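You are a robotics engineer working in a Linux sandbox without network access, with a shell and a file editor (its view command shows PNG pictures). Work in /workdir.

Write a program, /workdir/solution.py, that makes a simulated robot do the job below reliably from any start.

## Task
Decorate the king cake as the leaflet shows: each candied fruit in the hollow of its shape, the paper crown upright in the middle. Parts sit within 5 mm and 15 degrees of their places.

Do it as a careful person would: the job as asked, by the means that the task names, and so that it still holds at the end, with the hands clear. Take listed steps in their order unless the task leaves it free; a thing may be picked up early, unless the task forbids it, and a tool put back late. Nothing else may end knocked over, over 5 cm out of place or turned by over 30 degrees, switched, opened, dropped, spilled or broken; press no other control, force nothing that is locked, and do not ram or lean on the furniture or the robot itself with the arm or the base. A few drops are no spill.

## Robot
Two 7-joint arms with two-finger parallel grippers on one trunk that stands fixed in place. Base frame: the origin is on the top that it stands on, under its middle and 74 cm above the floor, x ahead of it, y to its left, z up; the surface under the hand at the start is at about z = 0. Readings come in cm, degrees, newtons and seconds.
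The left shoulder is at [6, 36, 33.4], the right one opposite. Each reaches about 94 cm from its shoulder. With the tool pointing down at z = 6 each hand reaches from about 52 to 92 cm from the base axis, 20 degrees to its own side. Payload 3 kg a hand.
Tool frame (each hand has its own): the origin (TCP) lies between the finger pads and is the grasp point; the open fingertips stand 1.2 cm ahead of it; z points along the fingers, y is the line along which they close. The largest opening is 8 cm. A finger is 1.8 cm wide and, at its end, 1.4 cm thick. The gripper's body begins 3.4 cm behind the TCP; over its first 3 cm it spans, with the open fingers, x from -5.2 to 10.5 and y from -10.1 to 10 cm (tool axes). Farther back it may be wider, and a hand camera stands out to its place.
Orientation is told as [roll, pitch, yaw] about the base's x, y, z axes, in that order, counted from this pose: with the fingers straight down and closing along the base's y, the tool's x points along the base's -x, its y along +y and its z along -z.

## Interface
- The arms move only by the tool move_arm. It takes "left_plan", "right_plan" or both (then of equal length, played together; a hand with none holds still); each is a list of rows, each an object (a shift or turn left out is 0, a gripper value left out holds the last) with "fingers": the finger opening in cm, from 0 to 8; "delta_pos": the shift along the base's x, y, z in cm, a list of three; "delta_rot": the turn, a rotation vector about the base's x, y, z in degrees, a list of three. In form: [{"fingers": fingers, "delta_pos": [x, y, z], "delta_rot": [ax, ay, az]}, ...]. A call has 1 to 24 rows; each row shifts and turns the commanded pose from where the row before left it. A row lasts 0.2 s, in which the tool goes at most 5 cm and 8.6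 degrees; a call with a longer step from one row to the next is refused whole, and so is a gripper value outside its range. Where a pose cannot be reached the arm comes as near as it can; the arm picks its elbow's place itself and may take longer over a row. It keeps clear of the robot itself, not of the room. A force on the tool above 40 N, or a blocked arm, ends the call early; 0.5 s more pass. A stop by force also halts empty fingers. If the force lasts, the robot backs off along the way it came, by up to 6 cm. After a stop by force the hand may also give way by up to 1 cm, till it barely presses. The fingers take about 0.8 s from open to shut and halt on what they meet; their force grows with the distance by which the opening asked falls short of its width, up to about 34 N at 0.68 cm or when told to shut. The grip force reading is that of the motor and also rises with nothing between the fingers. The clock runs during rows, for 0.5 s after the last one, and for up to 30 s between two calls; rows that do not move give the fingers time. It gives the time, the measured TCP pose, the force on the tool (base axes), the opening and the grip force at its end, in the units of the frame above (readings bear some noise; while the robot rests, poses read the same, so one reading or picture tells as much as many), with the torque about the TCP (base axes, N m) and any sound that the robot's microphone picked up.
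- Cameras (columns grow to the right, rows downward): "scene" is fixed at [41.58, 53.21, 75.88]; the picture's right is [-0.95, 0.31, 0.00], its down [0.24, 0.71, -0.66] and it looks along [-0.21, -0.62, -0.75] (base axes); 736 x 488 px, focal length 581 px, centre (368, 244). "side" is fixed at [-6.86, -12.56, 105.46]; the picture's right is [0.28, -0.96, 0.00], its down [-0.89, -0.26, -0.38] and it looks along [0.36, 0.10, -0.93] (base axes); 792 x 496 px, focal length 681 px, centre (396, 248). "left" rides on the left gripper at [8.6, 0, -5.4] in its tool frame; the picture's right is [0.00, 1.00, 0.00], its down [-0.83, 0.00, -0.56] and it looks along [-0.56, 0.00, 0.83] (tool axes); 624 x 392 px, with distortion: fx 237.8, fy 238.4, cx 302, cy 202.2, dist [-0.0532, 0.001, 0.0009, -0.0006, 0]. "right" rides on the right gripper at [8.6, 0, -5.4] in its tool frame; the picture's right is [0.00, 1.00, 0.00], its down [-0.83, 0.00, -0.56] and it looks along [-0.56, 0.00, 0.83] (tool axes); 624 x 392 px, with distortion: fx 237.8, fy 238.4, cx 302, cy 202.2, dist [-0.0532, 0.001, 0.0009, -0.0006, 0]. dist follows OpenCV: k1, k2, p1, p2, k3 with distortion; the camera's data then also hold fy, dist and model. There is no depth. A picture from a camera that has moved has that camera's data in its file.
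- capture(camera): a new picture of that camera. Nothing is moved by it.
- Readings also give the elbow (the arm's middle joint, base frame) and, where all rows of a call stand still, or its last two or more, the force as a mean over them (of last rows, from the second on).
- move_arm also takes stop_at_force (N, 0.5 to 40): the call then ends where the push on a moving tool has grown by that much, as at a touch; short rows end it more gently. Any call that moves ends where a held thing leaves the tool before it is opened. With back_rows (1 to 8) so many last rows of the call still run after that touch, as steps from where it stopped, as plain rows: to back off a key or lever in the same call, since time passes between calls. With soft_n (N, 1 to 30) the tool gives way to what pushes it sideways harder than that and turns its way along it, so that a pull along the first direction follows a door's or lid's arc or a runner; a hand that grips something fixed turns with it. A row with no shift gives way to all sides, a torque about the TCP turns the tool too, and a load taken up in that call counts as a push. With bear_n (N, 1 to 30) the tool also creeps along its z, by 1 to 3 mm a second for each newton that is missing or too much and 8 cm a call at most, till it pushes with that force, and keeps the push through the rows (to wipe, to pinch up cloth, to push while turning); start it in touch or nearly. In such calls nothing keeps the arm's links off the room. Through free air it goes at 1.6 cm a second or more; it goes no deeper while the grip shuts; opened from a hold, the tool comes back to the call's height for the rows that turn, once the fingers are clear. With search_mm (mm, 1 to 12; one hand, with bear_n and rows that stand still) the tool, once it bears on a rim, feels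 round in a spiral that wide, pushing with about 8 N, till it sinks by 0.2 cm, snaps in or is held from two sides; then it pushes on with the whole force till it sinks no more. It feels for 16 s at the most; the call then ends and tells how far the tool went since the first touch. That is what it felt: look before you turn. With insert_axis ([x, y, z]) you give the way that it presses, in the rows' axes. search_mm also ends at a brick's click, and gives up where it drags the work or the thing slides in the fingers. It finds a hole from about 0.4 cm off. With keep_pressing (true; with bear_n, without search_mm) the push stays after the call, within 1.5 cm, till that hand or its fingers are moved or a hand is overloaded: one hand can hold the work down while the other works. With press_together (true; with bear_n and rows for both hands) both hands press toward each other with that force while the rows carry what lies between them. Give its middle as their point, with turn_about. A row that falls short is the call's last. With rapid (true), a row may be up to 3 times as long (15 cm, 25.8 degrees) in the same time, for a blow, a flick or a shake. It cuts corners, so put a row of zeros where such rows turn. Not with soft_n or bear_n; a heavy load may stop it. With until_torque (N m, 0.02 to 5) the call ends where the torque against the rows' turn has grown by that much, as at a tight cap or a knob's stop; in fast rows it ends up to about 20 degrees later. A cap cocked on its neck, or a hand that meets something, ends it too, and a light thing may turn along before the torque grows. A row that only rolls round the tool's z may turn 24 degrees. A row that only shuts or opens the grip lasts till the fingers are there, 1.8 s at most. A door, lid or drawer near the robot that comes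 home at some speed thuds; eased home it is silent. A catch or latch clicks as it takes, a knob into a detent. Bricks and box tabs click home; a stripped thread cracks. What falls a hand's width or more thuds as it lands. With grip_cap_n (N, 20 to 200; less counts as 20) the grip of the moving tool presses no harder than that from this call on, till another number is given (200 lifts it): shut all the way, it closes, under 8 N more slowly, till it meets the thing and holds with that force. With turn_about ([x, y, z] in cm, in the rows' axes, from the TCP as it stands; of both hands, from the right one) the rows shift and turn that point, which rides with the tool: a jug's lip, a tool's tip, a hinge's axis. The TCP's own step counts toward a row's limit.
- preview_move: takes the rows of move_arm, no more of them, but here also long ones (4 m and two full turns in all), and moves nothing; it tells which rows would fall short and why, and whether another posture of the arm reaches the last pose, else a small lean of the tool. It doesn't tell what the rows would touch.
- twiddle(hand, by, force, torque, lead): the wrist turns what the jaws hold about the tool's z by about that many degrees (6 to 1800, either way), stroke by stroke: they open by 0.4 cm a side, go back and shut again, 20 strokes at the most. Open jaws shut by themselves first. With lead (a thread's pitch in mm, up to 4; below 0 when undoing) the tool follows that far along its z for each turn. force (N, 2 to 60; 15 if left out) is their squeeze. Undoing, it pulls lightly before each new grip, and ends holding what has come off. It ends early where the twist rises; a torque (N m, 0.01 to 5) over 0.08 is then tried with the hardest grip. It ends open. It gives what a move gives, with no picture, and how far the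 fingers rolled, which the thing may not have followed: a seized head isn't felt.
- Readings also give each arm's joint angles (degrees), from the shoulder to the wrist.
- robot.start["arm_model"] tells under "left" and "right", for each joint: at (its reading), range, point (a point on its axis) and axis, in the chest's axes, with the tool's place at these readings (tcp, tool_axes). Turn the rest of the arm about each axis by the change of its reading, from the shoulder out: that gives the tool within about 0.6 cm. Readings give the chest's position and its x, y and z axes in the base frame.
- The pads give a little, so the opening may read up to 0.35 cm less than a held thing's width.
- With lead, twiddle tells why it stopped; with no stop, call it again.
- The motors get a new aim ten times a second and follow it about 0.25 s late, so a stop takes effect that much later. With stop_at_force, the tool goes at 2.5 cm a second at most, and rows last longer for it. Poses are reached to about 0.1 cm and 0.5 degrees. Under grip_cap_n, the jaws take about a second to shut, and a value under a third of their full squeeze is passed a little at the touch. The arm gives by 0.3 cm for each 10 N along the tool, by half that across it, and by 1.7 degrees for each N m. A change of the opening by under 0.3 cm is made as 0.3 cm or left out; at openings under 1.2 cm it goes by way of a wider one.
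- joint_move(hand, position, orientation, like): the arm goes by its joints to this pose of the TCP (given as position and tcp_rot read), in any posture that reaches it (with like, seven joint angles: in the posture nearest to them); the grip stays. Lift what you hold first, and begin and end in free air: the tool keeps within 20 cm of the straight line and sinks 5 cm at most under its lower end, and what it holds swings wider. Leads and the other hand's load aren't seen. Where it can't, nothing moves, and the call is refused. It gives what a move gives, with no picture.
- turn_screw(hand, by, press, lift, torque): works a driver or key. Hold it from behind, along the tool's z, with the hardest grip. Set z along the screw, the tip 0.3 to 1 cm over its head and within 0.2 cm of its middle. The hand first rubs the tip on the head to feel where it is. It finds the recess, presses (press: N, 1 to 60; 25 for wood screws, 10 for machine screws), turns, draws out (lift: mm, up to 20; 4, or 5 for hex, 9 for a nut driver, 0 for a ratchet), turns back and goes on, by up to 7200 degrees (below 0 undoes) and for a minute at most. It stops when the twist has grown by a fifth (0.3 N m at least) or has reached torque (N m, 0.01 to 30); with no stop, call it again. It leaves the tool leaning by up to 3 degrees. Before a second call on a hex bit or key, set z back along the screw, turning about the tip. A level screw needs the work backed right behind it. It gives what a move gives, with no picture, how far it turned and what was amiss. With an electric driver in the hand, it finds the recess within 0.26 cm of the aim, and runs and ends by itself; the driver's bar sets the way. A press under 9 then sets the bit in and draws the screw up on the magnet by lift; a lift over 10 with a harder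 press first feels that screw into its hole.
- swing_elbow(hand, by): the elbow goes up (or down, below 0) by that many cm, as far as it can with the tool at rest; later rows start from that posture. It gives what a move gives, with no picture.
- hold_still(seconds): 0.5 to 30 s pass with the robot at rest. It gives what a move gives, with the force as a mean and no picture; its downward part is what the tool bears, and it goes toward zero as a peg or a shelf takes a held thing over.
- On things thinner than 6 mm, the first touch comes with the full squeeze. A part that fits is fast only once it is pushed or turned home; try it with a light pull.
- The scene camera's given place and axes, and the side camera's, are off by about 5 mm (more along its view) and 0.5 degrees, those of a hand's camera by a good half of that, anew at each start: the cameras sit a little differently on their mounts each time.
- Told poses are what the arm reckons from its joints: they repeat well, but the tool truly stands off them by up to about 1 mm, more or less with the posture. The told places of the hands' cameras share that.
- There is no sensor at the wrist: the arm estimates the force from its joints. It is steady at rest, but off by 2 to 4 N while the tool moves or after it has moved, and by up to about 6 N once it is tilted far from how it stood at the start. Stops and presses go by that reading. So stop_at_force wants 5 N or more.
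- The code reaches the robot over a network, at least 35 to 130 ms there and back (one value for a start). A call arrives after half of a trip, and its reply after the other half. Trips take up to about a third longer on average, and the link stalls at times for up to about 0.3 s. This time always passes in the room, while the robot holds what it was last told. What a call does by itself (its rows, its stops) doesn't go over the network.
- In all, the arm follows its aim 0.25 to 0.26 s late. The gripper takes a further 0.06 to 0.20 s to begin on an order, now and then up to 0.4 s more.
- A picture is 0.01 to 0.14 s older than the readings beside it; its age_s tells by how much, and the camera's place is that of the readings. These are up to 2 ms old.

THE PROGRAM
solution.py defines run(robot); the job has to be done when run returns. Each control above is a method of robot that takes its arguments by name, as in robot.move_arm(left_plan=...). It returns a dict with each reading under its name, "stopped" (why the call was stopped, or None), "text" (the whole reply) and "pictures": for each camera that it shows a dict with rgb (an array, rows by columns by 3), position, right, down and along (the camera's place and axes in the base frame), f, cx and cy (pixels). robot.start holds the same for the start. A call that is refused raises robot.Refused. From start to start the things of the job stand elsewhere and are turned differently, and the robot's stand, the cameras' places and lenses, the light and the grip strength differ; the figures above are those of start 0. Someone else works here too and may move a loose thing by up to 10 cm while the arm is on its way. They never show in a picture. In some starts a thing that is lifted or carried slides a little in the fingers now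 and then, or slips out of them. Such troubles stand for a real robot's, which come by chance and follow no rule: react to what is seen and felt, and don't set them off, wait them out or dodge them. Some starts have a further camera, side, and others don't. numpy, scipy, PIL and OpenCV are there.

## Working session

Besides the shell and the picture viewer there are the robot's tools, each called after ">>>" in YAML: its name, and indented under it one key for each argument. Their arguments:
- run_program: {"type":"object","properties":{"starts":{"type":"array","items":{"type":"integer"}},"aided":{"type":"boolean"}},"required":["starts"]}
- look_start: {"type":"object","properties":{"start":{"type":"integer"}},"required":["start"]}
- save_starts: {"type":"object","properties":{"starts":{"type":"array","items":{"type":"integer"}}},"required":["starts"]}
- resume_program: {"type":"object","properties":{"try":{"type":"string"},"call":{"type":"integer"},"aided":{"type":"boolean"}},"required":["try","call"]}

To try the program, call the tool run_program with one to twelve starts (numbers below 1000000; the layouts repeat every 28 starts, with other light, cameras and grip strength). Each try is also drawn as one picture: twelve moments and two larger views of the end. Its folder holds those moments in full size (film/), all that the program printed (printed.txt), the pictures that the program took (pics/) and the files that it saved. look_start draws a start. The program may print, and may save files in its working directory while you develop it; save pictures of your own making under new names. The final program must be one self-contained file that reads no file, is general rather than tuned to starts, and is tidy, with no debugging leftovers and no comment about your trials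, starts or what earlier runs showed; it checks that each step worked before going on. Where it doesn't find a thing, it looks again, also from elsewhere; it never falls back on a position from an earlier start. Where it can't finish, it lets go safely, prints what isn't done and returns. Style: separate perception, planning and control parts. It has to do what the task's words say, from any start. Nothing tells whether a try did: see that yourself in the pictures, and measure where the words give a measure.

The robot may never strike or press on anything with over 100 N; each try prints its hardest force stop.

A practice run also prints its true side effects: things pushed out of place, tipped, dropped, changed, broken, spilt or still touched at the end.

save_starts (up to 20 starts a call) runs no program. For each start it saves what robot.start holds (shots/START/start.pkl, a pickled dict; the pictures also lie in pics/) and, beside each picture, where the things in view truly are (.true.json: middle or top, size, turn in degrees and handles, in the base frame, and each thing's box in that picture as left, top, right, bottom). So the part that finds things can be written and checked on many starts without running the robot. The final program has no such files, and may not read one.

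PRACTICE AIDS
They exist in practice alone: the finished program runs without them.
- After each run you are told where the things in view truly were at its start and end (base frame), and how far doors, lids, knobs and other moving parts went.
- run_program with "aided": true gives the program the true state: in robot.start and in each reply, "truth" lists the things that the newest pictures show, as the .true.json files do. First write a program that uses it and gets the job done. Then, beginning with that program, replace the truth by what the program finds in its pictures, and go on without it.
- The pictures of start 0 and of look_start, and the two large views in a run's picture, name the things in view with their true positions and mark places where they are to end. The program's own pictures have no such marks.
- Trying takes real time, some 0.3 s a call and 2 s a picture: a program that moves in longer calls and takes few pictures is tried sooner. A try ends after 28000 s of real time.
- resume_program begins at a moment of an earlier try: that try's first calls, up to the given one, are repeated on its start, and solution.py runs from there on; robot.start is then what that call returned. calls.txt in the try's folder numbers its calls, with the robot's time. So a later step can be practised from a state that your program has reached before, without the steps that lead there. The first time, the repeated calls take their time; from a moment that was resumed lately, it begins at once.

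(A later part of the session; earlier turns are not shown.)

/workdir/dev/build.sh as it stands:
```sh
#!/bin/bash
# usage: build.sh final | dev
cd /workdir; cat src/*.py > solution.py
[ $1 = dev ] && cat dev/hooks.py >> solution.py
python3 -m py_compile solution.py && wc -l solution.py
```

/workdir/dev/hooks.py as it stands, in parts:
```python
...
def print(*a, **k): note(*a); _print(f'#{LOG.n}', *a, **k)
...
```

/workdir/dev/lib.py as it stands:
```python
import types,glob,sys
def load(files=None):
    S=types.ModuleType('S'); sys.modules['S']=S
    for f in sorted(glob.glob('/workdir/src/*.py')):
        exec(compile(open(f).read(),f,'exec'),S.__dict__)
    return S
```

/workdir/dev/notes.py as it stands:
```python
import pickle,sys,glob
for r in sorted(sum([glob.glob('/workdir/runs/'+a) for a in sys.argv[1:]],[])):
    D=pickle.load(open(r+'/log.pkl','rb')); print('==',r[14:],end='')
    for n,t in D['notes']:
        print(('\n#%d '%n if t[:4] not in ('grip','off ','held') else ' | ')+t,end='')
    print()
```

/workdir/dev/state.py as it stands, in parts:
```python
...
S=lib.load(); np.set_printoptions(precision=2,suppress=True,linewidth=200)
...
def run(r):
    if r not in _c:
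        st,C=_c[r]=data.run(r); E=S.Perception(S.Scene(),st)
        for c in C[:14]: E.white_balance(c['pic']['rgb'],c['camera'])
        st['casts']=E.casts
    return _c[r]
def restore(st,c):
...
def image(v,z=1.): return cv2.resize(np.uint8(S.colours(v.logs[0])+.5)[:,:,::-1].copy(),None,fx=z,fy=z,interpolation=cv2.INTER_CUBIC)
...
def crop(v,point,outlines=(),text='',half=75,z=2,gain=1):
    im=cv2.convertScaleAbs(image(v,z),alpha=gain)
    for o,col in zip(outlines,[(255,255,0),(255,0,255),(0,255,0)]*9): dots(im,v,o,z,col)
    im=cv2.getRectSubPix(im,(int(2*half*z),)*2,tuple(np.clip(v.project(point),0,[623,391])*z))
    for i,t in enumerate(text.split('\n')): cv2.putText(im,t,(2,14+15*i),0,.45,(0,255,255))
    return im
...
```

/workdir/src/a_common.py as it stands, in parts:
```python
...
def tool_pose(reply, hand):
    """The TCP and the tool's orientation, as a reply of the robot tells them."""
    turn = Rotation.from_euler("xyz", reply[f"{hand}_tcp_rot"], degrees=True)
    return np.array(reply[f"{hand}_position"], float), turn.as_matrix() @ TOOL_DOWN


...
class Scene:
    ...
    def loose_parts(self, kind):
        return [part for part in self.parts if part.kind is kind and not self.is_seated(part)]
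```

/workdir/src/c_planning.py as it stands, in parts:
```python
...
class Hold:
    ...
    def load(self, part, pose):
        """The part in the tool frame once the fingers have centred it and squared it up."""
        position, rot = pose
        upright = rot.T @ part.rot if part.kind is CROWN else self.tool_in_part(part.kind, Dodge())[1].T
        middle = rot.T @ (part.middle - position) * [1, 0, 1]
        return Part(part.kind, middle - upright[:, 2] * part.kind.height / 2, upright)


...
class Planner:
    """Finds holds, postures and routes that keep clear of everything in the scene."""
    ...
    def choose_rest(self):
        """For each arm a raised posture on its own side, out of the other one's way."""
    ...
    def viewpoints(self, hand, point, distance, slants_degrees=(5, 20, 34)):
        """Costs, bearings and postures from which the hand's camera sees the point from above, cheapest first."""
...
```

>>> run_program:
  starts: [78,70,84,80]

```text
start 78: the program ran to its end; ended at 850 s after 524 calls; force stops 0; side effects: none; picture: runs/046_start78/film.png
truly, at the start (base frame, cm): candied orange middle [32.2, 32.1, 1.2], turned 12.0 degrees; candied cherry middle [22.8, -26.0, 1.4], turned -17.0 degrees; candied pumpkin strip middle [37.4, 25.1, 1.1], turned 4.0 degrees; candied fig middle [34.6, -20.1, 1.8], turned -26.0 degrees; candied orange middle [28.5, -26.4, 1.2], turned 19.0 degrees; candied cherry middle [43.3, 31.2, 1.4], turned 14.0 degrees; candied pumpkin strip middle [22.9, -19.3, 1.1], turned 22.0 degrees; candied fig middle [31.1, 25.7, 1.8], turned -20.0 degrees; candied orange middle [42.8, 24.5, 1.2], turned -21.0 degrees; candied cherry middle [37.8, 31.4, 1.4], turned -7.0 degrees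; candied pumpkin strip middle [34.3, -26.6, 1.1], turned -25.0 degrees; candied fig middle [28.9, -19.6, 1.8], turned 15.0 degrees; paper crown middle [36.0, -39.8, 2.0], turned 139.0 degrees; leaflet middle [61.0, 3.3, 13.3], turned -87.0 degrees; fruit dish middle [37.5, 28.3, 0.6], turned -95.0 degrees; king cake middle [33.7, 2.0, 2.8], turned -90.0 degrees
truly, at the end (base frame, cm): candied orange middle [39.9, -12.2, 0.8], turned -159.0 degrees; candied cherry middle [40.7, -2.1, 5.8], turned -32.0 degrees; candied pumpkin strip middle [29.7, 9.0, 5.6], turned -59.0 degrees; candied fig middle [40.8, 5.9, 6.2], turned -11.0 degrees; candied orange middle [38.1, -5.4, 5.6], turned 140.0 degrees; candied cherry middle [33.6, 10.2, 5.8], turned -15.0 degrees; candied pumpkin strip middle [29.7, -5.0, 5.6], turned 60.0 degrees; candied fig middle [26.5, 5.9, 6.2], turned -49.0 degrees; candied orange middle [25.7, 1.9, 5.6], turned -20.0 degrees; candied cherry middle [26.7, -2.2, 5.8], turned -46.0 degrees; candied pumpkin strip middle [42.0, 2.0, 5.6], turned 1.0 degrees; candied fig middle [33.8, -6.4, 6.2], turned 32.0 degrees; paper crown middle [33.8, 2.0, 2.4], turned -165.0 degrees; cinnamon shaker middle [34.7, 55.5, 4.1], turned -90.0 degrees; leaflet middle [57.1, 79.0, 13.3], turned -90.0 degrees; silver sieve middle [34.2, 65.0, 1.2], turned -90.0 degrees
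#57 examined orange True 0.08 0.37
#68 Trying again: the orange has slipped out of the fingers.
#111 examined orange True 0.23 0.41
#144 Trying again: the right hand has lost its part.
#190 Trying again: the left hand did not get there: stopped in row 2 (left hand): the force on the tool changed by as much as was asked; the commanded pose now lies on the row's line, as far along as the tool got.
#197 Trying again: the left hand did not get there: stopped in row 2 (left hand): the force on the tool changed by as much as was asked; the commanded pose now lies on the row's line, as far along as the tool got.
#204 Trying again: the left hand did not get there: stopped in row 2 (left hand): the force on the tool changed by as much as was asked; the commanded pose now lies on the row's line, as far along as the tool got.
#211 Trying again: the left hand did not get there: stopped in row 2 (left hand): the force on the tool changed by as much as was asked; the commanded pose now lies on the row's line, as far along as the tool got.
#223 examined orange True 0.66 0.44
#293 Trying again: the left hand did not get there: stopped in row 3 (left hand): the force on the tool changed by as much as was asked; the commanded pose now lies on the row's line, as far along as the tool got.
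#330 Trying again: the left hand has lost its part.
#450 Trying again: the cherry is not where it was.
#474 examined pumpkin strip True 1.07 0.0
solution.py:802: RuntimeWarning: Mean of empty slice.
  spill = 0.0 if part.kind is CROWN else mask_at(coloured, beyond).mean()
  ret = ret.dtype.type(ret / rcount)
#477 No hand can bring the orange to its place now.
#517 examined orange True 0.31 0.34
#519 No hand can bring the orange to its place now.
#523 examined orange True 0.35 0.32
#524 Not done: 3 x orange.
#524 pics 195 cpu 98 sim 850.2

start 70: the program ran to its end; ended at 467 s after 340 calls; force stops 0; side effects: none; picture: runs/046_start70/film.png
truly, at the start (base frame, cm): candied orange middle [32.8, 34.8, 1.2], turned -3.0 degrees; candied cherry middle [23.4, -31.0, 1.4], turned 7.0 degrees; candied pumpkin strip middle [36.0, 26.8, 1.1], turned -12.0 degrees; candied fig middle [31.8, -20.8, 1.8], turned -2.0 degrees; candied orange middle [28.8, -28.9, 1.2], turned 43.0 degrees; candied cherry middle [43.4, 31.1, 1.4], turned -1.0 degrees; candied pumpkin strip middle [20.8, -24.8, 1.1], turned 45.0 degrees; candied fig middle [30.2, 29.0, 1.8], turned -36.0 degrees; candied orange middle [41.1, 24.7, 1.2], turned -36.0 degrees; candied cherry middle [38.1, 32.8, 1.4], turned -22.0 degrees; candied pumpkin strip middle [34.2, -26.8, 1.1], turned -1.0 degrees; candied fig middle [26.4, -22.6, 1.8], turned 39.0 degrees; paper crown middle [27.3, -44.9, 2.0], turned -158.0 degrees; leaflet middle [61.4, 0.4, 13.3], turned -89.0 degrees; king cake middle [33.7, 2.0, 2.8], turned -90.0 degrees; fruit dish middle [37.0, 29.8, 0.6], turned -111.0 degrees
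truly, at the end (base frame, cm): candied orange middle [25.5, 2.0, 5.6], turned -16.0 degrees; candied cherry middle [40.7, -2.1, 5.8], turned -7.0 degrees; candied pumpkin strip middle [29.6, 9.0, 5.6], turned -60.0 degrees; candied fig middle [33.8, -6.2, 6.2], turned -2.0 degrees; candied orange middle [37.9, -5.1, 5.6], turned 116.0 degrees; candied cherry middle [26.7, -2.0, 5.8], turned -60.0 degrees; candied pumpkin strip middle [42.0, 2.0, 5.6], turned 180.0 degrees; candied fig middle [26.5, 6.1, 6.2], turned -81.0 degrees; candied orange middle [37.8, 9.2, 5.6], turned 53.0 degrees; candied cherry middle [33.7, 10.2, 5.8], turned -65.0 degrees; candied pumpkin strip middle [29.7, -5.0, 5.6], turned 60.0 degrees; candied fig middle [40.8, 6.1, 6.2], turned 84.0 degrees; paper crown middle [33.7, 1.8, 2.4], turned -125.0 degrees; cinnamon shaker middle [34.7, 55.5, 4.1], turned -90.0 degrees; silver sieve middle [34.2, 65.0, 1.2], turned -90.0 degrees; brown cap middle [25.2, 56.0, 0.8], turned 90.0 degrees
#92 examined orange True 0.06 0.4
#103 Trying again: the orange has slipped out of the fingers.
#160 Trying again: the pumpkin strip has slipped out of the fingers.
#316 Trying again: the left hand has no place to look from.
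#316 No hand can bring the orange to its place now.
#336 Trying again: the left hand has no place to look from.
#336 No hand can bring the orange to its place now.
#339 examined orange True 0.1 0.08
#340 Not done: 1 x orange.
#340 pics 129 cpu 74 sim 466.9

start 84: the program ran to its end; ended at 617 s after 442 calls; force stops 0; side effects: none; picture: runs/046_start84/film.png
truly, at the start (base frame, cm): candied orange middle [25.5, 19.3, 1.2], turned 29.0 degrees; candied cherry middle [29.9, -40.5, 1.4], turned -3.0 degrees; candied pumpkin strip middle [32.5, 14.2, 1.1], turned 21.0 degrees; candied fig middle [40.0, -31.9, 1.8], turned -13.0 degrees; candied orange middle [35.6, -39.4, 1.2], turned 33.0 degrees; candied cherry middle [36.5, 21.8, 1.4], turned 31.0 degrees; candied pumpkin strip middle [28.4, -33.9, 1.1], turned 35.0 degrees; candied fig middle [26.4, 13.0, 1.8], turned -3.0 degrees; candied orange middle [37.9, 15.2, 1.2], turned -4.0 degrees; candied cherry middle [31.1, 20.4, 1.4], turned 11.0 degrees; candied pumpkin strip middle [41.3, -38.3, 1.1], turned -11.0 degrees; candied fig middle [34.3, -32.8, 1.8], turned 28.0 degrees; paper crown middle [19.9, -57.4, 2.0], turned 5.0 degrees; leaflet middle [61.4, -4.1, 13.3], turned -94.0 degrees; king cake middle [33.7, -8.0, 2.8], turned -90.0 degrees; fruit dish middle [31.7, 17.3, 0.6], turned -78.0 degrees
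truly, at the end (base frame, cm): candied orange middle [37.9, -0.7, 5.6], turned 56.0 degrees; candied cherry middle [26.8, -12.0, 5.8], turned 59.0 degrees; candied pumpkin strip middle [29.7, -0.9, 5.6], turned 120.0 degrees; candied fig middle [26.6, -4.0, 6.2], turned 4.0 degrees; candied orange middle [37.8, -15.1, 5.6], turned 98.0 degrees; candied cherry middle [33.7, 0.0, 5.8], turned 1.0 degrees; candied pumpkin strip middle [29.6, -15.2, 5.8], turned 61.0 degrees; candied fig middle [40.8, -3.9, 6.2], turned -47.0 degrees; candied orange middle [25.5, -7.9, 5.6], turned 18.0 degrees; candied cherry middle [40.8, -12.2, 5.8], turned -36.0 degrees; candied pumpkin strip middle [42.0, -7.9, 5.6], turned 0.0 degrees; candied fig middle [33.7, -16.4, 6.2], turned 58.0 degrees; paper crown middle [33.7, -8.0, 2.4], turned 45.0 degrees; leaflet middle [57.0, 69.0, 13.3], turned -90.0 degrees; cinnamon shaker middle [34.7, 45.5, 4.1], turned -90.0 degrees; silver sieve middle [34.2, 55.0, 1.2], turned -90.0 degrees
#57 examined orange True 0.12 0.38
#79 examined orange True 0.23 0.36
#111 Trying again: the left hand has lost its part.
#136 Trying again: the orange has slipped out of the fingers.
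#202 examined pumpkin strip True 1.28 0.0
#239 Trying again: the left hand did not get there: stopped in row 2 (left hand): the force on the tool changed by as much as was asked; the commanded pose now lies on the row's line, as far along as the tool got.
#316 Trying again: the cake is not where it was.
#442 Not done: 2 x orange.
#442 pics 161 cpu 63 sim 617.3

start 80: the program ran to its end; ended at 721 s after 457 calls; force stops 0; side effects: none; picture: runs/046_start80/film.png
truly, at the start (base frame, cm): candied orange middle [20.3, 11.6, 1.2], turned 17.0 degrees; candied cherry middle [33.2, -45.2, 1.4], turned -17.0 degrees; candied pumpkin strip middle [26.1, 5.1, 1.1], turned 9.0 degrees; candied fig middle [45.1, -39.4, 1.8], turned -26.0 degrees; candied orange middle [39.0, -45.6, 1.2], turned 19.0 degrees; candied cherry middle [31.5, 11.7, 1.4], turned 19.0 degrees; candied pumpkin strip middle [33.4, -38.5, 1.1], turned 21.0 degrees; candied fig middle [19.9, 5.2, 1.8], turned -15.0 degrees; candied orange middle [31.6, 5.0, 1.2], turned -16.0 degrees; candied cherry middle [26.0, 11.4, 1.4], turned -2.0 degrees; candied pumpkin strip middle [44.8, -45.8, 1.1], turned -25.0 degrees; candied fig middle [39.4, -38.8, 1.8], turned 15.0 degrees; paper crown middle [23.1, -58.7, 2.0], turned 21.0 degrees; leaflet middle [62.2, -20.4, 13.3], turned -92.0 degrees; fruit dish middle [39.0, -42.2, 0.6], turned -92.0 degrees; king cake middle [33.7, -18.0, 2.8], turned -90.0 degrees
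truly, at the end (base frame, cm): candied orange middle [37.8, -10.9, 5.6], turned 67.0 degrees; candied cherry middle [26.7, -22.1, 5.8], turned 44.0 degrees; candied pumpkin strip middle [57.4, 34.6, 0.7], turned 160.0 degrees; candied fig middle [40.7, -13.9, 6.2], turned 49.0 degrees; candied orange middle [37.8, -25.1, 5.6], turned 97.0 degrees; candied cherry middle [40.8, -22.0, 5.8], turned -25.0 degrees; candied pumpkin strip middle [29.6, -25.2, 5.6], turned 60.0 degrees; candied fig middle [33.7, -26.2, 6.2], turned 15.0 degrees; candied orange middle [25.5, -18.0, 5.6], turned 8.0 degrees; candied cherry middle [33.7, -9.8, 5.8], turned -30.0 degrees; candied pumpkin strip middle [42.0, -17.9, 5.6], turned 0.0 degrees; candied fig middle [26.6, -14.0, 6.2], turned 121.0 degrees; paper crown middle [33.8, -18.0, 2.4], turned 107.0 degrees; cinnamon shaker middle [34.7, 35.5, 4.1], turned -90.0 degrees; leaflet middle [57.0, 59.0, 13.3], turned -90.0 degrees; silver sieve middle [34.2, 45.0, 1.2], turned -90.0 degrees
#129 examined pumpkin strip False 0.0 0.0
#179 examined pumpkin strip True 0.39 0.04
#210 Trying again: the right hand has lost its part.
#240 Trying again: the fig is not where it was.
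#335 examined pumpkin strip True 0.41 0.04
#424 examined orange True 0.09 0.37
#426 No hand can bring the orange to its place now.
#456 examined orange True 0.09 0.39
#457 Not done: 1 x orange.
#457 Not done: 1 x pumpkin strip.
#457 pics 172 cpu 79 sim 720.9
```

```bash
cd /workdir && dev/build.sh final; grep -n "def \|^class " src/b_perception.py; sed -n '/def score/,$p' src/b_perception.py | head -5; sed -n '/    def landmark_parts/,$p' src/b_perception.py | head -0; awk 'NR>=345' src/b_perception.py
```

```text
2038 solution.py
24:class View:
27:    def __init__(self, picture, camera, correction, gains):
38:    def position(self):
42:    def axes(self):
45:    def project(self, points):
53:    def point_at(self, pixel, level):
59:    def scale_at(self, point):
63:    def slant_at(self, point):
67:    def blurred(self, blur):
72:    def sample(self, pixels, blur=0.8):
76:    def shows(self, pixels):
79:    def mask_of(self, bodies, margin=0):
90:def colours(logs):
94:def mask_at(mask, pixels):
99:def finger_bodies(opening):
101:    def section(z, inner, outer, half_width):
110:def grid(xs, ys, level=0.0):
114:def from_above(views, points, colour):
125:class Pattern:
131:    def scores(self, views, xs, ys, yaws):
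147:    def find(self, views, span, yaws, step, apart_from=()):
161:def ramp(depth):
166:def dish_regions(points):
172:def leaflet_regions(points):
179:def cake_regions(points):
197:class Outline:
207:    def of(cls, view, pieces, colour, count=48):
225:    def only(self, keep):
229:    def scores(self, shifts, blur):
242:    def best_shift(self, directions, reach, blur, stiffness=0.0):
251:def hollow_rim(seat):
256:def cake_hull(cake):
261:def dish_floor(dish):
265:def leaflet_hull(leaflet):
273:class Perception:
276:    def __init__(self, scene, start):
282:    def view(self, picture, camera, reply):
291:    def white_balance(self, rgb, camera):
301:    def map_table(self, views):
309:    def find_edges(self, views):
325:    def find_leaflet(self, views):
332:    def find_dishes(self, views):
342:    def follow_dishes(self, view):
354:    def find_cake(self, views, near=None):
364:    def landmark_parts(self):
367:    def sight_cake(self, view, reach):
381:    def fit_cake(self, view, calibrate):
393:        def misses(values):
405:    def cake_has_moved(self, view):
412:    def colour_of(self, part):
417:    def outline_of(self, view, part):
428:    def fit_part(self, view, part, reach, turn, ways=LEVEL_WAYS, stiffness=0.0):
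447:    def doubt(view, part):
450:    def measure(self, view, part, reach=0.8, turn=0.4):
462:    def colour_share(self, view, part):
469:    def is_there(self, view, part):
472:    def is_in_sight(self, view, part):
476:    def spot_parts(self, view, but=None):
492:    def new_parts(self, view, kind, free):
516:    def stands_out(self, view, part, score, coloured):
526:    def part_at(self, view, kind, pixel):
533:    def measure_held(self, view, pose, load):
    def scores(self, views, xs, ys, yaws):
        """How well it fits at each yaw and place, from -1 to 1."""
        step = xs[1] - xs[0]
        pad = int(self.radius / step) + 1
        around = grid(*[np.arange(-pad, pad + 1) * step] * 2)
            if view.slant_at(np.append(dish.xy, 0)) < np.radians(35):
                others = [other for other in self.scene.dishes if other is not dish]
                seen, score = DISH_PATTERN.find([view], dish.xy[:, None] + [-12, 12],
                                                np.radians(np.arange(0, 180, 6)), 0.6, others)
                if score > 0.5 and np.abs(seen.to_base(oval(*DISH_SIZE)) - dish.to_base(oval(*DISH_SIZE))).max() > 1:
                    dish.xy, dish.yaw = seen.xy, seen.yaw

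    # ---- the cake ----

    def find_cake(self, views, near=None):
        """Looks for the ring of hollows, all over the table or near a place."""
        span, yaws = TABLE_SPAN, np.radians(np.arange(-60, 60, 4))
        if near:
            span, yaws = near.xy[:, None] + [-13, 13], near.yaw + yaws / (2 if self.landmark_parts() else 1)
        cake, score = CAKE_PATTERN.find(views, span, yaws, 0.4 if near else 0.6)
        if score > 0.2:
            self.scene.put_cake(cake)
        return score > 0.2

    def landmark_parts(self):
        return [part for part in self.scene.parts if self.scene.is_on_cake(part.foot)]

    def sight_cake(self, view, reach):
        """The empty hollows and the fruits that are in plain view: where each is expected, its shift, its score."""
        fruits = [part for part in self.landmark_parts() if part.kind is not CROWN]
        marks = [(part.middle, self.outline_of(view, part)) for part in fruits]
        marks += [(hollow_rim(seat).mean(0), Outline.of(view, [hollow_rim(seat)], CRUMB))
                  for seat in self.scene.seats[:-1] if all(part.misfit(seat)[0] > 2.5 for part in fruits)]
        found = []
        for point, outline in marks:
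            if outline.share > 0.7 and view.slant_at(point) < np.radians(55):
                shift, _ = outline.best_shift(LEVEL_WAYS, reach, COARSE_BLUR)
                more, score = replace(outline, points=outline.points + shift).best_shift(LEVEL_WAYS, 0.2, FINE_BLUR)
                found.append((point, shift + more, score))
        return found

    def fit_cake(self, view, calibrate):
        """Refines the cake's pose. To calibrate, it fits the hand cameras' mounts too, to all such views."""
        cake = self.scene.cake
        fresh = [(view, cake.to_local(point), view.project(point + shift))
                 for point, shift, score in self.sight_cake(view, 1.0) if score > FAINT_OUTLINE]
        if len(fresh) < 6:
            return False
        self.sightings = self.sightings + [fresh] if calibrate else []
        groups = [(group[0][0], np.array([s[1] for s in group]), np.array([s[2] for s in group]))
                  for group in self.sightings or [fresh]]
        mounts = [self.corrections[hand] for hand in HANDS if calibrate]

        def misses(values):
            for mount, correction in zip(mounts, values[3:].reshape(-1, 6)):
                mount[:] = correction * MOUNT_SPREAD
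            pose = Flat(values[:2], values[2])
            return np.concatenate([(seen.project(pose.to_base(points)) - pixels).ravel()
                                   for seen, points, pixels in groups] + [values[3:]])

        first = np.concatenate([cake.xy, [cake.yaw], *(mount / MOUNT_SPREAD for mount in mounts)])
        best = least_squares(misses, first, loss="soft_l1").x
        self.scene.put_cake(Flat(best[:2], best[2]))
        return np.median(np.abs(misses(best))) < 1.5

    def cake_has_moved(self, view):
        marks = self.sight_cake(view, 0.6)
        steady = [score > FAINT_OUTLINE and np.linalg.norm(shift) < 0.35 for _, shift, score in marks]
        return len(marks) >= 3 and np.mean(steady) < 0.3

    # ---- the parts ----

    def colour_of(self, part):
        if self.scene.rests_on_cake(part):
            return COLOURS_ON_CAKE.get(part.kind, part.kind.colour)
        return PALE_GOLD if part.kind is CROWN and self.scene.dish_under(part.foot) else part.kind.colour

    def outline_of(self, view, part):
        """The part's outline without what the cake hides of it."""
        outline = Outline.of(view, part.pieces(), self.colour_of(part), 96 if part.kind is CROWN else 48)
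        rays, hidden = view.position - outline.points, np.zeros(len(outline.points), bool)
        for level, half_width in ((HOLLOW_RIM, CAKE_HALF_WIDTH - 1.2), (3.2, CAKE_HALF_WIDTH)):
            way = rays * np.maximum(level - outline.points[:, 2:], 0) / rays[:, 2:]
            from_middle = np.linalg.norm((outline.points + way)[:, :2] - self.scene.cake.xy, axis=1)
            hidden |= (np.linalg.norm(way[:, :2], axis=1) > 0.4) & (np.abs(from_middle - HOLLOW_RING) < half_width)
        by_sugar = part.kind is ORANGE and self.scene.rests_on_cake(part)
        return replace(outline.only(~hidden), decoy=WHITE if by_sugar else None)

    def fit_part(self, view, part, reach, turn, ways=LEVEL_WAYS, stiffness=0.0):
        """The part, shifted and turned to where its outline fits best, and the score there."""
        coarse_turns = np.linspace(-1, 1, 2 * int(turn / 0.2 + 0.5) + 1) * min(turn, part.kind.period / 2)
        stages = ((reach, COARSE_BLUR, coarse_turns, stiffness),
                  (0.2, FINE_BLUR, np.linspace(-0.12, 0.12, 7), stiffness))
        for reach, blur, turns, stiffness in stages:
            tries = []
            for angle in turns if part.kind.period and len(turns) > 1 else [0.0]:
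                turned = replace(part, rot=part.rot @ turn_z(angle))
                outline = self.outline_of(view, turned)
                if outline.share > 0.25:
                    shift, score = outline.best_shift(ways, reach, blur, stiffness)
                    tries.append((replace(turned, foot=turned.foot + shift), score))
            if not tries:
                return part, 0.0
            part, score = max(tries, key=lambda fit: fit[1])
        return part, score

    @staticmethod
    def doubt(view, part):
        return 0.03 + 0.004 * np.linalg.norm(view.position - part.middle) / np.cos(view.slant_at(part.middle)) ** 2

    def measure(self, view, part, reach=0.8, turn=0.4):
        """Fits the part near where it is known to be and blends the result in. False if it is not there."""
        seen, score = self.fit_part(view, part, reach, turn)
        if score < FAINT_OUTLINE or not self.is_there(view, seen):
            return False
        old, new = min(part.doubt, 10) + 0.05, self.doubt(view, seen)
        weight = 1.0 if seen.misfit(part)[0] > 2 * (old + new) else old ** 2 / (old ** 2 + new ** 2)
        part.foot = part.foot + weight * (seen.foot - part.foot)
        part.rot = Rotation.from_rotvec(weight * turns_between(part.rot, seen.rot)).as_matrix() @ part.rot
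        part.doubt = new * np.sqrt(weight)
        return True

    def colour_share(self, view, part):
        """How much of the part's place in the picture has its colour or is too dark to tell."""
        rgb = colours(view.blurred(FINE_BLUR)[view.mask_of(part.pieces()) & view.clear > 0])[None]
        if not rgb.size:
            return 1.0
        return self.colour_of(part).may_match(rgb).mean()

    def is_there(self, view, part):
        return self.colour_share(view, part) > 0.3

    def is_in_sight(self, view, part):
        return (np.linalg.norm(view.position - part.middle) < 50 and view.slant_at(part.middle) < np.radians(58)
                and self.outline_of(view, part).share > 0.65)

    def spot_parts(self, view, but=None):
        """Measures the loose parts in sight anew, forgets those that are gone and adds new ones."""
        parts = self.scene.parts
        missed = [part for part in parts if part is not but and not self.scene.is_on_cake(part.foot)
                  and self.is_in_sight(view, part) and not self.measure(view, part, 0.6, 0.2)]
        covered = [cake_hull(self.scene.cake), *map(leaflet_hull, self.scene.leaflets)]
        free = view.clear & ~view.mask_of(covered + [part.points() for part in parts if part not in missed], 3)
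        fresh = self.new_parts(view, CROWN, free)      # first, since its wall can pass for an orange
        free = free & ~view.mask_of([part.points() for part in missed + fresh if part.kind is CROWN], 3)
        fresh += [part for kind in FRUITS for part in self.new_parts(view, kind, free)]
        for part in missed:
            if self.colour_share(view, part) < 0.2 or any(
                    other.kind is part.kind and other.misfit(part)[0] < part.kind.length for other in fresh):
                parts.remove(part)
        parts += fresh

    def new_parts(self, view, kind, free):
        """Parts of the kind among the blobs of its colour in the free pixels."""
        rgb = colours(view.blurred(FINE_BLUR))
        coloured = kind.colour.match(rgb) > 0.5
        if kind is CROWN:
            coloured = coloured | (PALE_GOLD.match(rgb) > 0.5) & view.mask_of(map(dish_floor, self.scene.dishes))
        mask = cv2.morphologyEx(coloured & free, cv2.MORPH_CLOSE, np.ones((5 if kind is CROWN else 3,) * 2, np.uint8))
        found = []
        for blob in cv2.findContours(mask, cv2.RETR_EXTERNAL, cv2.CHAIN_APPROX_SIMPLE)[0]:
            moments = cv2.moments(cv2.convexHull(blob))
            if moments["m00"] < 25:
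                continue
            guess = self.part_at(view, kind, np.array([moments["m10"], moments["m01"]]) / moments["m00"])
            size = cv2.contourArea(cv2.convexHull(np.float32(view.project(guess.points()))))
            if not (0.3 < moments["m00"] / size < 2.5 and self.scene.is_on_table(guess.foot)
                    and self.is_in_sight(view, guess)):
                continue
            part, score = self.fit_part(view, guess, 0.3 * kind.length, np.pi / 2)
            rivals = [other for other in self.scene.parts + found if other.kind is not kind]
            if (self.stands_out(view, part, score, coloured) and not self.scene.is_on_cake(part.foot)
                    and all(other.misfit(part)[0] > 1.2 for other in rivals + found)):
                found.append(replace(part, doubt=self.doubt(view, part)))
        return found

    def stands_out(self, view, part, score, coloured):
        """Whether the outline is clear, and the colour fills it and, round a fruit, does not go on beyond it."""
        if score < CLEAR_OUTLINE:
            return False
        outline = self.outline_of(view, part)
        beyond = view.project(outline.points) + 4 * outline.normals
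        spill = 0.0 if part.kind is CROWN else mask_at(coloured, beyond).mean()
        fill = coloured[view.mask_of(part.pieces()) & view.clear > 0].mean()
        return score - 0.6 * spill > CLEAR_OUTLINE and fill > 0.3 and self.colour_share(view, part) > 0.45

    def part_at(self, view, kind, pixel):
        level = 0.0
        for _ in range(2):
            middle = view.point_at(pixel, level + kind.height / 2)
            level = self.scene.level_under(middle)
        return Part(kind, middle - kind.height / 2 * UP, np.eye(3))

    def measure_held(self, view, pose, load):
        """The held part's pose in the tool frame, or None if it is not between the fingers."""
        position, rot = pose
        expected = Part(load.kind, position + rot @ load.foot, rot @ load.rot)
        across = np.cross(rot[:, 1], expected.middle - view.position)
        part, score = self.fit_part(view, expected, 1.0, 0.0, [across / np.linalg.norm(across)], stiffness=0.1)
        if score < FAINT_OUTLINE or not self.is_there(view, part):
            return None
        if part.misfit(expected)[0] < 0.15:
            return load
        return Part(load.kind, rot.T @ (part.foot - position), rot.T @ part.rot)
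```

```bash
cd /workdir && for s in 78 70; do python3 dev/notes.py "046_start$s" | cut -c1-210 | sed 's/the force on the tool changed.*got\./force/' | head -32; done
```

```text
== 046_start78
#33 cake [33.66  1.93] 0.3 dishes 2 leaflet 1 edges [ 39.34 -59.93  52.07] parts 13 ['left', 'right']
#33 orange l-10 c2 [ 28.4  -26.31] | grip 2.17 12.5N
#57 examined orange True 0.08 0.37 | off [-0.01  0.08  0.  ] 21
#57 orange r+0 c2 [37.79 -5.06] | grip 1.52 2.0N | held None
#68 Trying again: the orange has slipped out of the fingers.
#91 orange l+0 c2 [42.72 24.43] | grip 2.22 13.5N | held [-0.13  0.   -0.18]
#111 examined orange True 0.23 0.41 | off [0.16 0.17 0.  ] 24
#134 orange r+0 c2 [25.62  2.06] | grip 1.69 1.2N
#144 Trying again: the right hand has lost its part. | held [0.77 0.   0.92]
#171 orange l+20 c4 [32.18 32.01] | grip 1.89 6.3N
#190 Trying again: the left hand did not get there: stopped in row 2 (left hand): the force on the tool changed by as much as was asked; the commanded pose now lies on the row's line, as far along as the tool g
#197 Trying again: the left hand did not get there: stopped in row 2 (left hand): the force on the tool changed by as much as was asked; the commanded pose now lies on the row's line, as far along as the tool g
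#204 Trying again: the left hand did not get there: stopped in row 2 (left hand): the force on the tool changed by as much as was asked; the commanded pose now lies on the row's line, as far along as the tool g
#211 Trying again: the left hand did not get there: stopped in row 2 (left hand): the force on the tool changed by as much as was asked; the commanded pose now lies on the row's line, as far along as the tool g
#223 examined orange True 0.66 0.44 | off [-0.22  0.62  0.  ] 25
#245 orange r+0 c2 [37.57 -4.52] | grip 2.05 10.5N | held [-0.24  0.   -0.28] | off [0.36 0.07 0.  ] 7
#287 pumpki l+20 c4 [ 22.77 -19.29]
#293 Trying again: the left hand did not get there: stopped in row 3 (left hand): the force on the tool changed by as much as was asked; the commanded pose now lies on the row's line, as far along as the tool g
#294 pumpki l+10 c3 [ 22.91 -19.2 ] | grip 1.43 4.6N | held [-0.09  0.   -0.12] | off [-0.07  0.17  0.  ] 0
#312 pumpki l+10 c2 [37.28 25.07] | grip 3.65 23.0N | held None | held None | held None
#330 Trying again: the left hand has lost its part.
#331 pumpki r+20 c4 [ 34.28 -26.59] | grip 1.43 4.2N | held [-0.24 -0.   -0.32] | off [0.07 0.   0.  ] 0
#350 fig l+0 c2 [ 34.46 -20.14] | grip 2.6 7.8N | off [ 0.   -0.06  0.  ] 0
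#371 fig l+0 c1 [ 28.9  -19.61] | grip 2.6 8.2N | off [ 0.06 -0.03  0.  ] 0
#389 fig l+20 c4 [31.12 25.78] | grip 2.59 8.2N | off [0.   0.03 0.  ] 0
#407 cherry l+20 c5 [ 22.7  -26.05] | grip 1.95 8.3N | off [-0.14  0.1   0.  ] 0
#424 cherry l+0 c1 [43.3  31.24] | grip 1.95 6.7N | off [0.03 0.   0.  ] 0
#442 cherry l+10 c2 [37.77 31.39]
#450 Trying again: the cherry is not where it was.
#450 cherry l-10 c3 [34.08 25.49] | grip 1.94 7.5N | held [ 0.17 -0.    0.22] | off [-0.08  0.11  0.  ] 0
#474 examined pumpkin strip True 1.07 0.0
== 046_start70
#34 cake [33.71  1.97] 0.2 dishes 2 leaflet 1 edges [ 39.29 -59.97  48.03] parts 13 ['left', 'right']
#34 orange l-10 c2 [ 28.78 -28.93] | grip 1.82 13.2N | off [0.03 0.   0.  ] 3
#54 orange l+0 c2 [41.12 24.74] | grip 1.85 12.1N | off [0.   0.21 0.  ] 5
#72 orange l+20 c5 [32.89 34.83] | grip 2.1 23.3N | held [-0.13 -0.   -0.2 ] | held [ 0.09 -0.    0.15]
#92 examined orange True 0.06 0.4 | off [-0.03  0.05  0.  ] 23
#92 orange l+0 c2 [25.48  1.99] | grip 1.57 2.3N | held [-0.24 -0.   -0.32]
#103 Trying again: the orange has slipped out of the fingers.
#127 pumpki r-20 c3 [ 34.22 -26.82] | grip 1.4 12.5N | held [0.1  0.   0.12] | off [0.03 0.07 0.  ] 0
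#145 pumpki r+42 c12 [ 20.76 -24.77] | grip 3.6 41.9N | held None | held None
#160 Trying again: the pumpkin strip has slipped out of the fingers.
#162 pumpki l+10 c2 [36.04 26.8 ] | grip 1.4 12.6N | held [-0.22  0.   -0.31] | off [ 0.06 -0.09  0.  ] 0
#182 pumpki l+30 c9 [ 21.36 -25.26] | grip 1.44 12.4N | off [0. 0. 0.] 2
#203 fig l+0 c1 [ 31.82 -20.74] | grip 2.48 15.3N | off [0.   0.03 0.  ] 0
#222 fig l-10 c2 [ 26.39 -22.68] | grip 2.45 12.6N | off [-0.02  0.    0.  ] 0
#240 fig l+30 c5 [30.22 28.92] | grip 2.45 11.2N | off [-0.04  0.08  0.  ] 0
#258 cherry l+20 c6 [ 23.42 -31.  ] | grip 1.89 12.4N | off [-0.04  0.07  0.  ] 0
#277 cherry l+0 c1 [43.49 31.06] | grip 1.89 11.4N | off [0.   0.06 0.  ] 0
#295 cherry l+10 c2 [38.09 32.6 ] | grip 1.89 11.4N | off [ 0.03 -0.03  0.  ] 0
#316 no transfer
#316 Trying again: the left hand has no place to look from.
#316 no transfer
#316 No hand can bring the orange to its place now.
#316 paper  r+30 c12 [ 27.35 -44.94] | grip 5.39 3.8N | off [-0.05 -0.07  0.  ] 0
#336 no transfer
#336 Trying again: the left hand has no place to look from.
#336 no transfer
#336 No hand can bring the orange to its place now.
#339 examined orange True 0.1 0.08
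#340 Not done: 1 x orange.
#340 pics 129 cpu 74 sim 466.9
```

```bash
cd /workdir/dev && cat > /tmp/sk.py <<'E'
import sys,glob,pickle; sys.path.insert(0,'/workdir/dev')
from state import *
import collections
H=collections.Counter()
for f in sorted(glob.glob('/workdir/runs/*/log.pkl')):
    r=f.split('/')[-2]
    if not '020'<=r<'046': continue
    L=pickle.load(open(f,'rb'))['log']
    for i,e in enumerate(L):
        if 'grip_gently' in e['stack'] and 'read' in e and 'grip_gently' not in L[i-1]['stack']:
            h='left' if 'left_plan' in e['kw'] else 'right'; p,R=S.tool_pose(e['read'],h)
            n,ft,Rp,d=min(e['scene']['parts'],key=lambda q:np.linalg.norm(q[1][:2]-p[:2]))
            oncake=ft[2]>4
            sk=np.degrees(np.arcsin(np.clip(R[:,1]@Rp[:,0],-1,1)))
            if n in('orange','pumpkin strip'): H[n,int(round(abs(sk)/18))*18]+=1
            if oncake or (n in('orange','pumpkin strip') and abs(sk)>8): print(r,e['n'],n,'oncake'*int(oncake),'skew %.0f'%sk,e['read'][h+'_opening'],e['read'][h+'_grip_force'])
print(H)
E
OMP_NUM_THREADS=1 python3 /tmp/sk.py
cat > /tmp/vp.py <<'E'
import sys,time; sys.path.insert(0,'/workdir/dev')
from state import *
st,C=data.run('046_start70'); c=[c for c in C if c['n']<=316][-1]; sc,E,v=restore(st,c); P=S.Planner(st,sc); P.choose_rest()
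print([(p.kind.name,p.foot,round(np.degrees(p.yaw))) for p in sc.loose_parts(S.ORANGE)])
for h in S.HANDS:
    V=P.viewpoints(h,sc.loose_parts(S.ORANGE)[0].foot,26); print(h,len(V),[round(x[0],1) for x in V[:4]])
E
OMP_NUM_THREADS=1 python3 /tmp/vp.py
```

```text
021_start59 96 orange  skew 72 3.43 1.3
021_start67 94 orange  skew 18 1.87 8.5
[('orange', array([  8.75, -44.21,   0.  ]), 63)]
left 0 []
right 0 []Traceback (most recent call last):
  File "/tmp/sk.py", line 8, in <module>
    L=pickle.load(open(f,'rb'))['log']
      ~~~~~~~~~~~~~~~~~~~~~~~~~^^^^^^^
KeyError: 'log'
```

```bash
cd /workdir/dev && sed -i "s/    L=pickle.load(open(f,'rb'))\['log'\]/    L=pickle.load(open(f,'rb')).get('log',[])/" /tmp/sk.py && OMP_NUM_THREADS=1 python3 /tmp/sk.py; cat > /tmp/sl.py <<'E'
import glob,pickle,numpy as np
runs=0
for f in sorted(glob.glob('/workdir/runs/*/log.pkl')):
    r=f.split('/')[-2]
    if not r<'046': continue
    D=pickle.load(open(f,'rb')); L=D.get('log',[]); runs+=bool(L)
    for n,t in D.get('notes',[]):
        if 'slipped' in t or 'lost its' in t:
            ev=[e for e in L if n-8<=e['n']<=n and 'read' in e and e['name']!='capture']
            e=next((e for e in ev if 'left the tool' in (e['read']['stopped'] or '')),ev[-1]); kw=e['kw']; h=kw.get('hand') or ('left' if 'left_plan' in kw else 'right')
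            c=e['scene']['cake'][0]; p=np.array(e['read'][h+'_position'])
            print(r,n,t[14:50],'|',e['name'][:5],[s for s in e['stack'] if s in('pick_up','set_down','travel','rise')],'z',p[2],'r %.1f'%np.linalg.norm(p[:2]-c),'told' if e['read']['stopped'] else '')
print(runs)
E
python3 /tmp/sl.py; grep -l "slipped\|lost its" /workdir/runs/038*/printed.txt
```

```text
021_start59 96 orange  skew 72 3.43 1.3
021_start67 94 orange  skew 18 1.87 8.5
029_start57 101 pumpkin strip  skew -18 1.42 7.7
029_start61 118 pumpkin strip  skew 18 1.41 7.2
032_start56 90 orange  skew 90 3.4 12.3
032_start73 111 orange  skew 72 3.36 4.6
032_start74 100 pumpkin strip  skew -18 1.43 5.8
032_start87 97 orange  skew 72 3.27 1.4
034_start74 100 pumpkin strip  skew -18 1.43 5.6
034_start80 96 pumpkin strip  skew 18 1.41 12.6
034_start81 82 orange  skew 18 1.88 7.6
034_start85 103 pumpkin strip  skew -18 1.4 12.1
034_start86 92 pumpkin strip  skew -18 1.4 11.1
039_start199 48 orange  skew 18 1.84 10.9
039_start199 103 orange  skew 72 3.28 0.0
039_start213 83 orange  skew 18 1.85 11.3
039_start214 61 orange  skew 18 1.86 10.4
039_start214 97 pumpkin strip  skew -18 1.42 11.5
044_start213 92 orange  skew 18 1.85 13.1
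044_start87 97 orange  skew 72 3.24 1.6
Counter({('orange', 0): 130, ('pumpkin strip', 0): 130, ('pumpkin strip', 18): 8, ('orange', 18): 6, ('orange', 72): 5, ('orange', 90): 1})
/workdir/runs/038_start199/printed.txtTraceback (most recent call last):
  File "/tmp/sl.py", line 6, in <module>
    D=pickle.load(open(f,'rb')); L=D.get('log',[]); runs+=bool(L)
                                   ^^^^^
AttributeError: 'list' object has no attribute 'get'
```

```bash
cd /workdir/dev && sed -i "s/    D=pickle.load(open(f,'rb')); L=/    D=pickle.load(open(f,'rb')); D=D if isinstance(D,dict) else {}; L=/; s/if not r<'046'/if not '010'<r<'046'/" /tmp/sl.py && python3 /tmp/sl.py; python3 - <<'E'
import glob,pickle,collections
c=collections.Counter()
for f in sorted(glob.glob('/workdir/runs/0[234]*/printed.txt')):
    r=f.split('/')[-2]
    if r>='046' or r<'029': continue
    for l in open(f):
        if 'Trying again' in l: c[l.split('Trying again:')[1].strip()[:70]]+=1
for k,v in c.most_common(): print(v,k)
E
```

```text
014_start37 179 the fig has slipped out of the finge | move_ ['pick_up'] z 2.17 r 25.7 told
014_start37 244 the cherry has slipped out of the fi | move_ ['pick_up'] z 2.79 r 29.5 told
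014_start37 278 the cherry has slipped out of the fi | move_ ['pick_up'] z 2.04 r 29.2 told
014_start49 1232 the paper crown has slipped out of t | move_ ['rise'] z 12.58 r 0.0 
021_start77 250 the paper crown has slipped out of t | move_ ['pick_up'] z 3.97 r 38.8 told
032_start69 214 the cherry has slipped out of the fi | move_ ['pick_up'] z 10.64 r 30.7 
032_start72 125 the left hand has lost its part. | move_ ['pick_up'] z 10.62 r 26.1 told
032_start73 324 the paper crown has slipped out of t | move_ ['pick_up'] z 3.89 r 41.8 told
032_start87 254 the cherry has slipped out of the fi | move_ ['pick_up'] z 2.14 r 29.1 told
032_start87 333 the left hand has lost its part. | move_ ['pick_up'] z 11.7 r 29.5 told
034_start107 310 the paper crown has slipped out of t | move_ ['pick_up'] z 4.9 r 24.8 told
034_start74 140 the right hand has lost its part. | move_ ['pick_up'] z 9.06 r 31.6 told
034_start81 277 the right hand has lost its part. | move_ ['pick_up'] z 7.49 r 47.0 told
034_start83 267 the paper crown has slipped out of t | hold_ ['pick_up'] z 12.79 r 36.5 
039_start213 298 the paper crown has slipped out of t | move_ ['pick_up'] z 4.0 r 41.7 told
56
20 the paper crown is not where it was.
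14 joint_move was refused: it found no way there; nothing moved.
14 the left hand did not get there: it fell short.
9 the orange is not where it was.
7 the cake is not where it was.
4 the paper crown has slipped out of the fingers.
3 the left hand has lost its part.
3 the left hand has no place to look from.
2 the pumpkin strip is not where it was.
2 the cherry has slipped out of the fingers.
2 the right hand has lost its part.
2 there is no room for the fingers at the orange.
1 the left hand did not get there: stopped in row 2 (left hand): the for
1 the fig is not where it was.
1 the fingers met nothing.
```

```bash
cd /workdir && for f in runs/0[234]*/printed.txt; do r=$(basename $(dirname $f)); [[ $r < 029 || $r > 046 ]] && continue; a=$(grep -c "was refused" $f); b=$(grep -c "fell short" $f); c=$(grep -c "crown is not where" $f); [ $((a+b)) -gt 0 -o $c -gt 1 ] && echo -n "$r ref$a short$b crown$c; "; done; echo; cd dev; cat > /tmp/ph.py <<'E'
import sys; sys.path.insert(0,'/workdir/dev')
from state import *
st,C=data.run('046_start70'); L=pickle.load(open('/workdir/runs/046_start70/log.pkl','rb'))['log']
n=next(e['n'] for e in L if 'scene' in e and any(p[0]=='orange' and p[1][0]<10 for p in e['scene']['parts']))
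c=[c for c in C if c['n']<n][-1]; sc,E,v=restore(st,c); print(n,c['n'])
cv2.imwrite('t.png',np.hstack([image(v,1.),crop(v,np.array([8.75,-44.2,.7]),half=49,z=4)]))
E
OMP_NUM_THREADS=1 python3 /tmp/ph.py
```

```text
032_start73 ref2 short0 crown0; 032_start74 ref4 short0 crown19; 034_start74 ref8 short0 crown0; 036_start74 ref0 short7 crown0; 038_start213 ref0 short3 crown0; 038_start214 ref0 short3 crown0; 044_start213 ref0 short1 crown0; 
187 186
```

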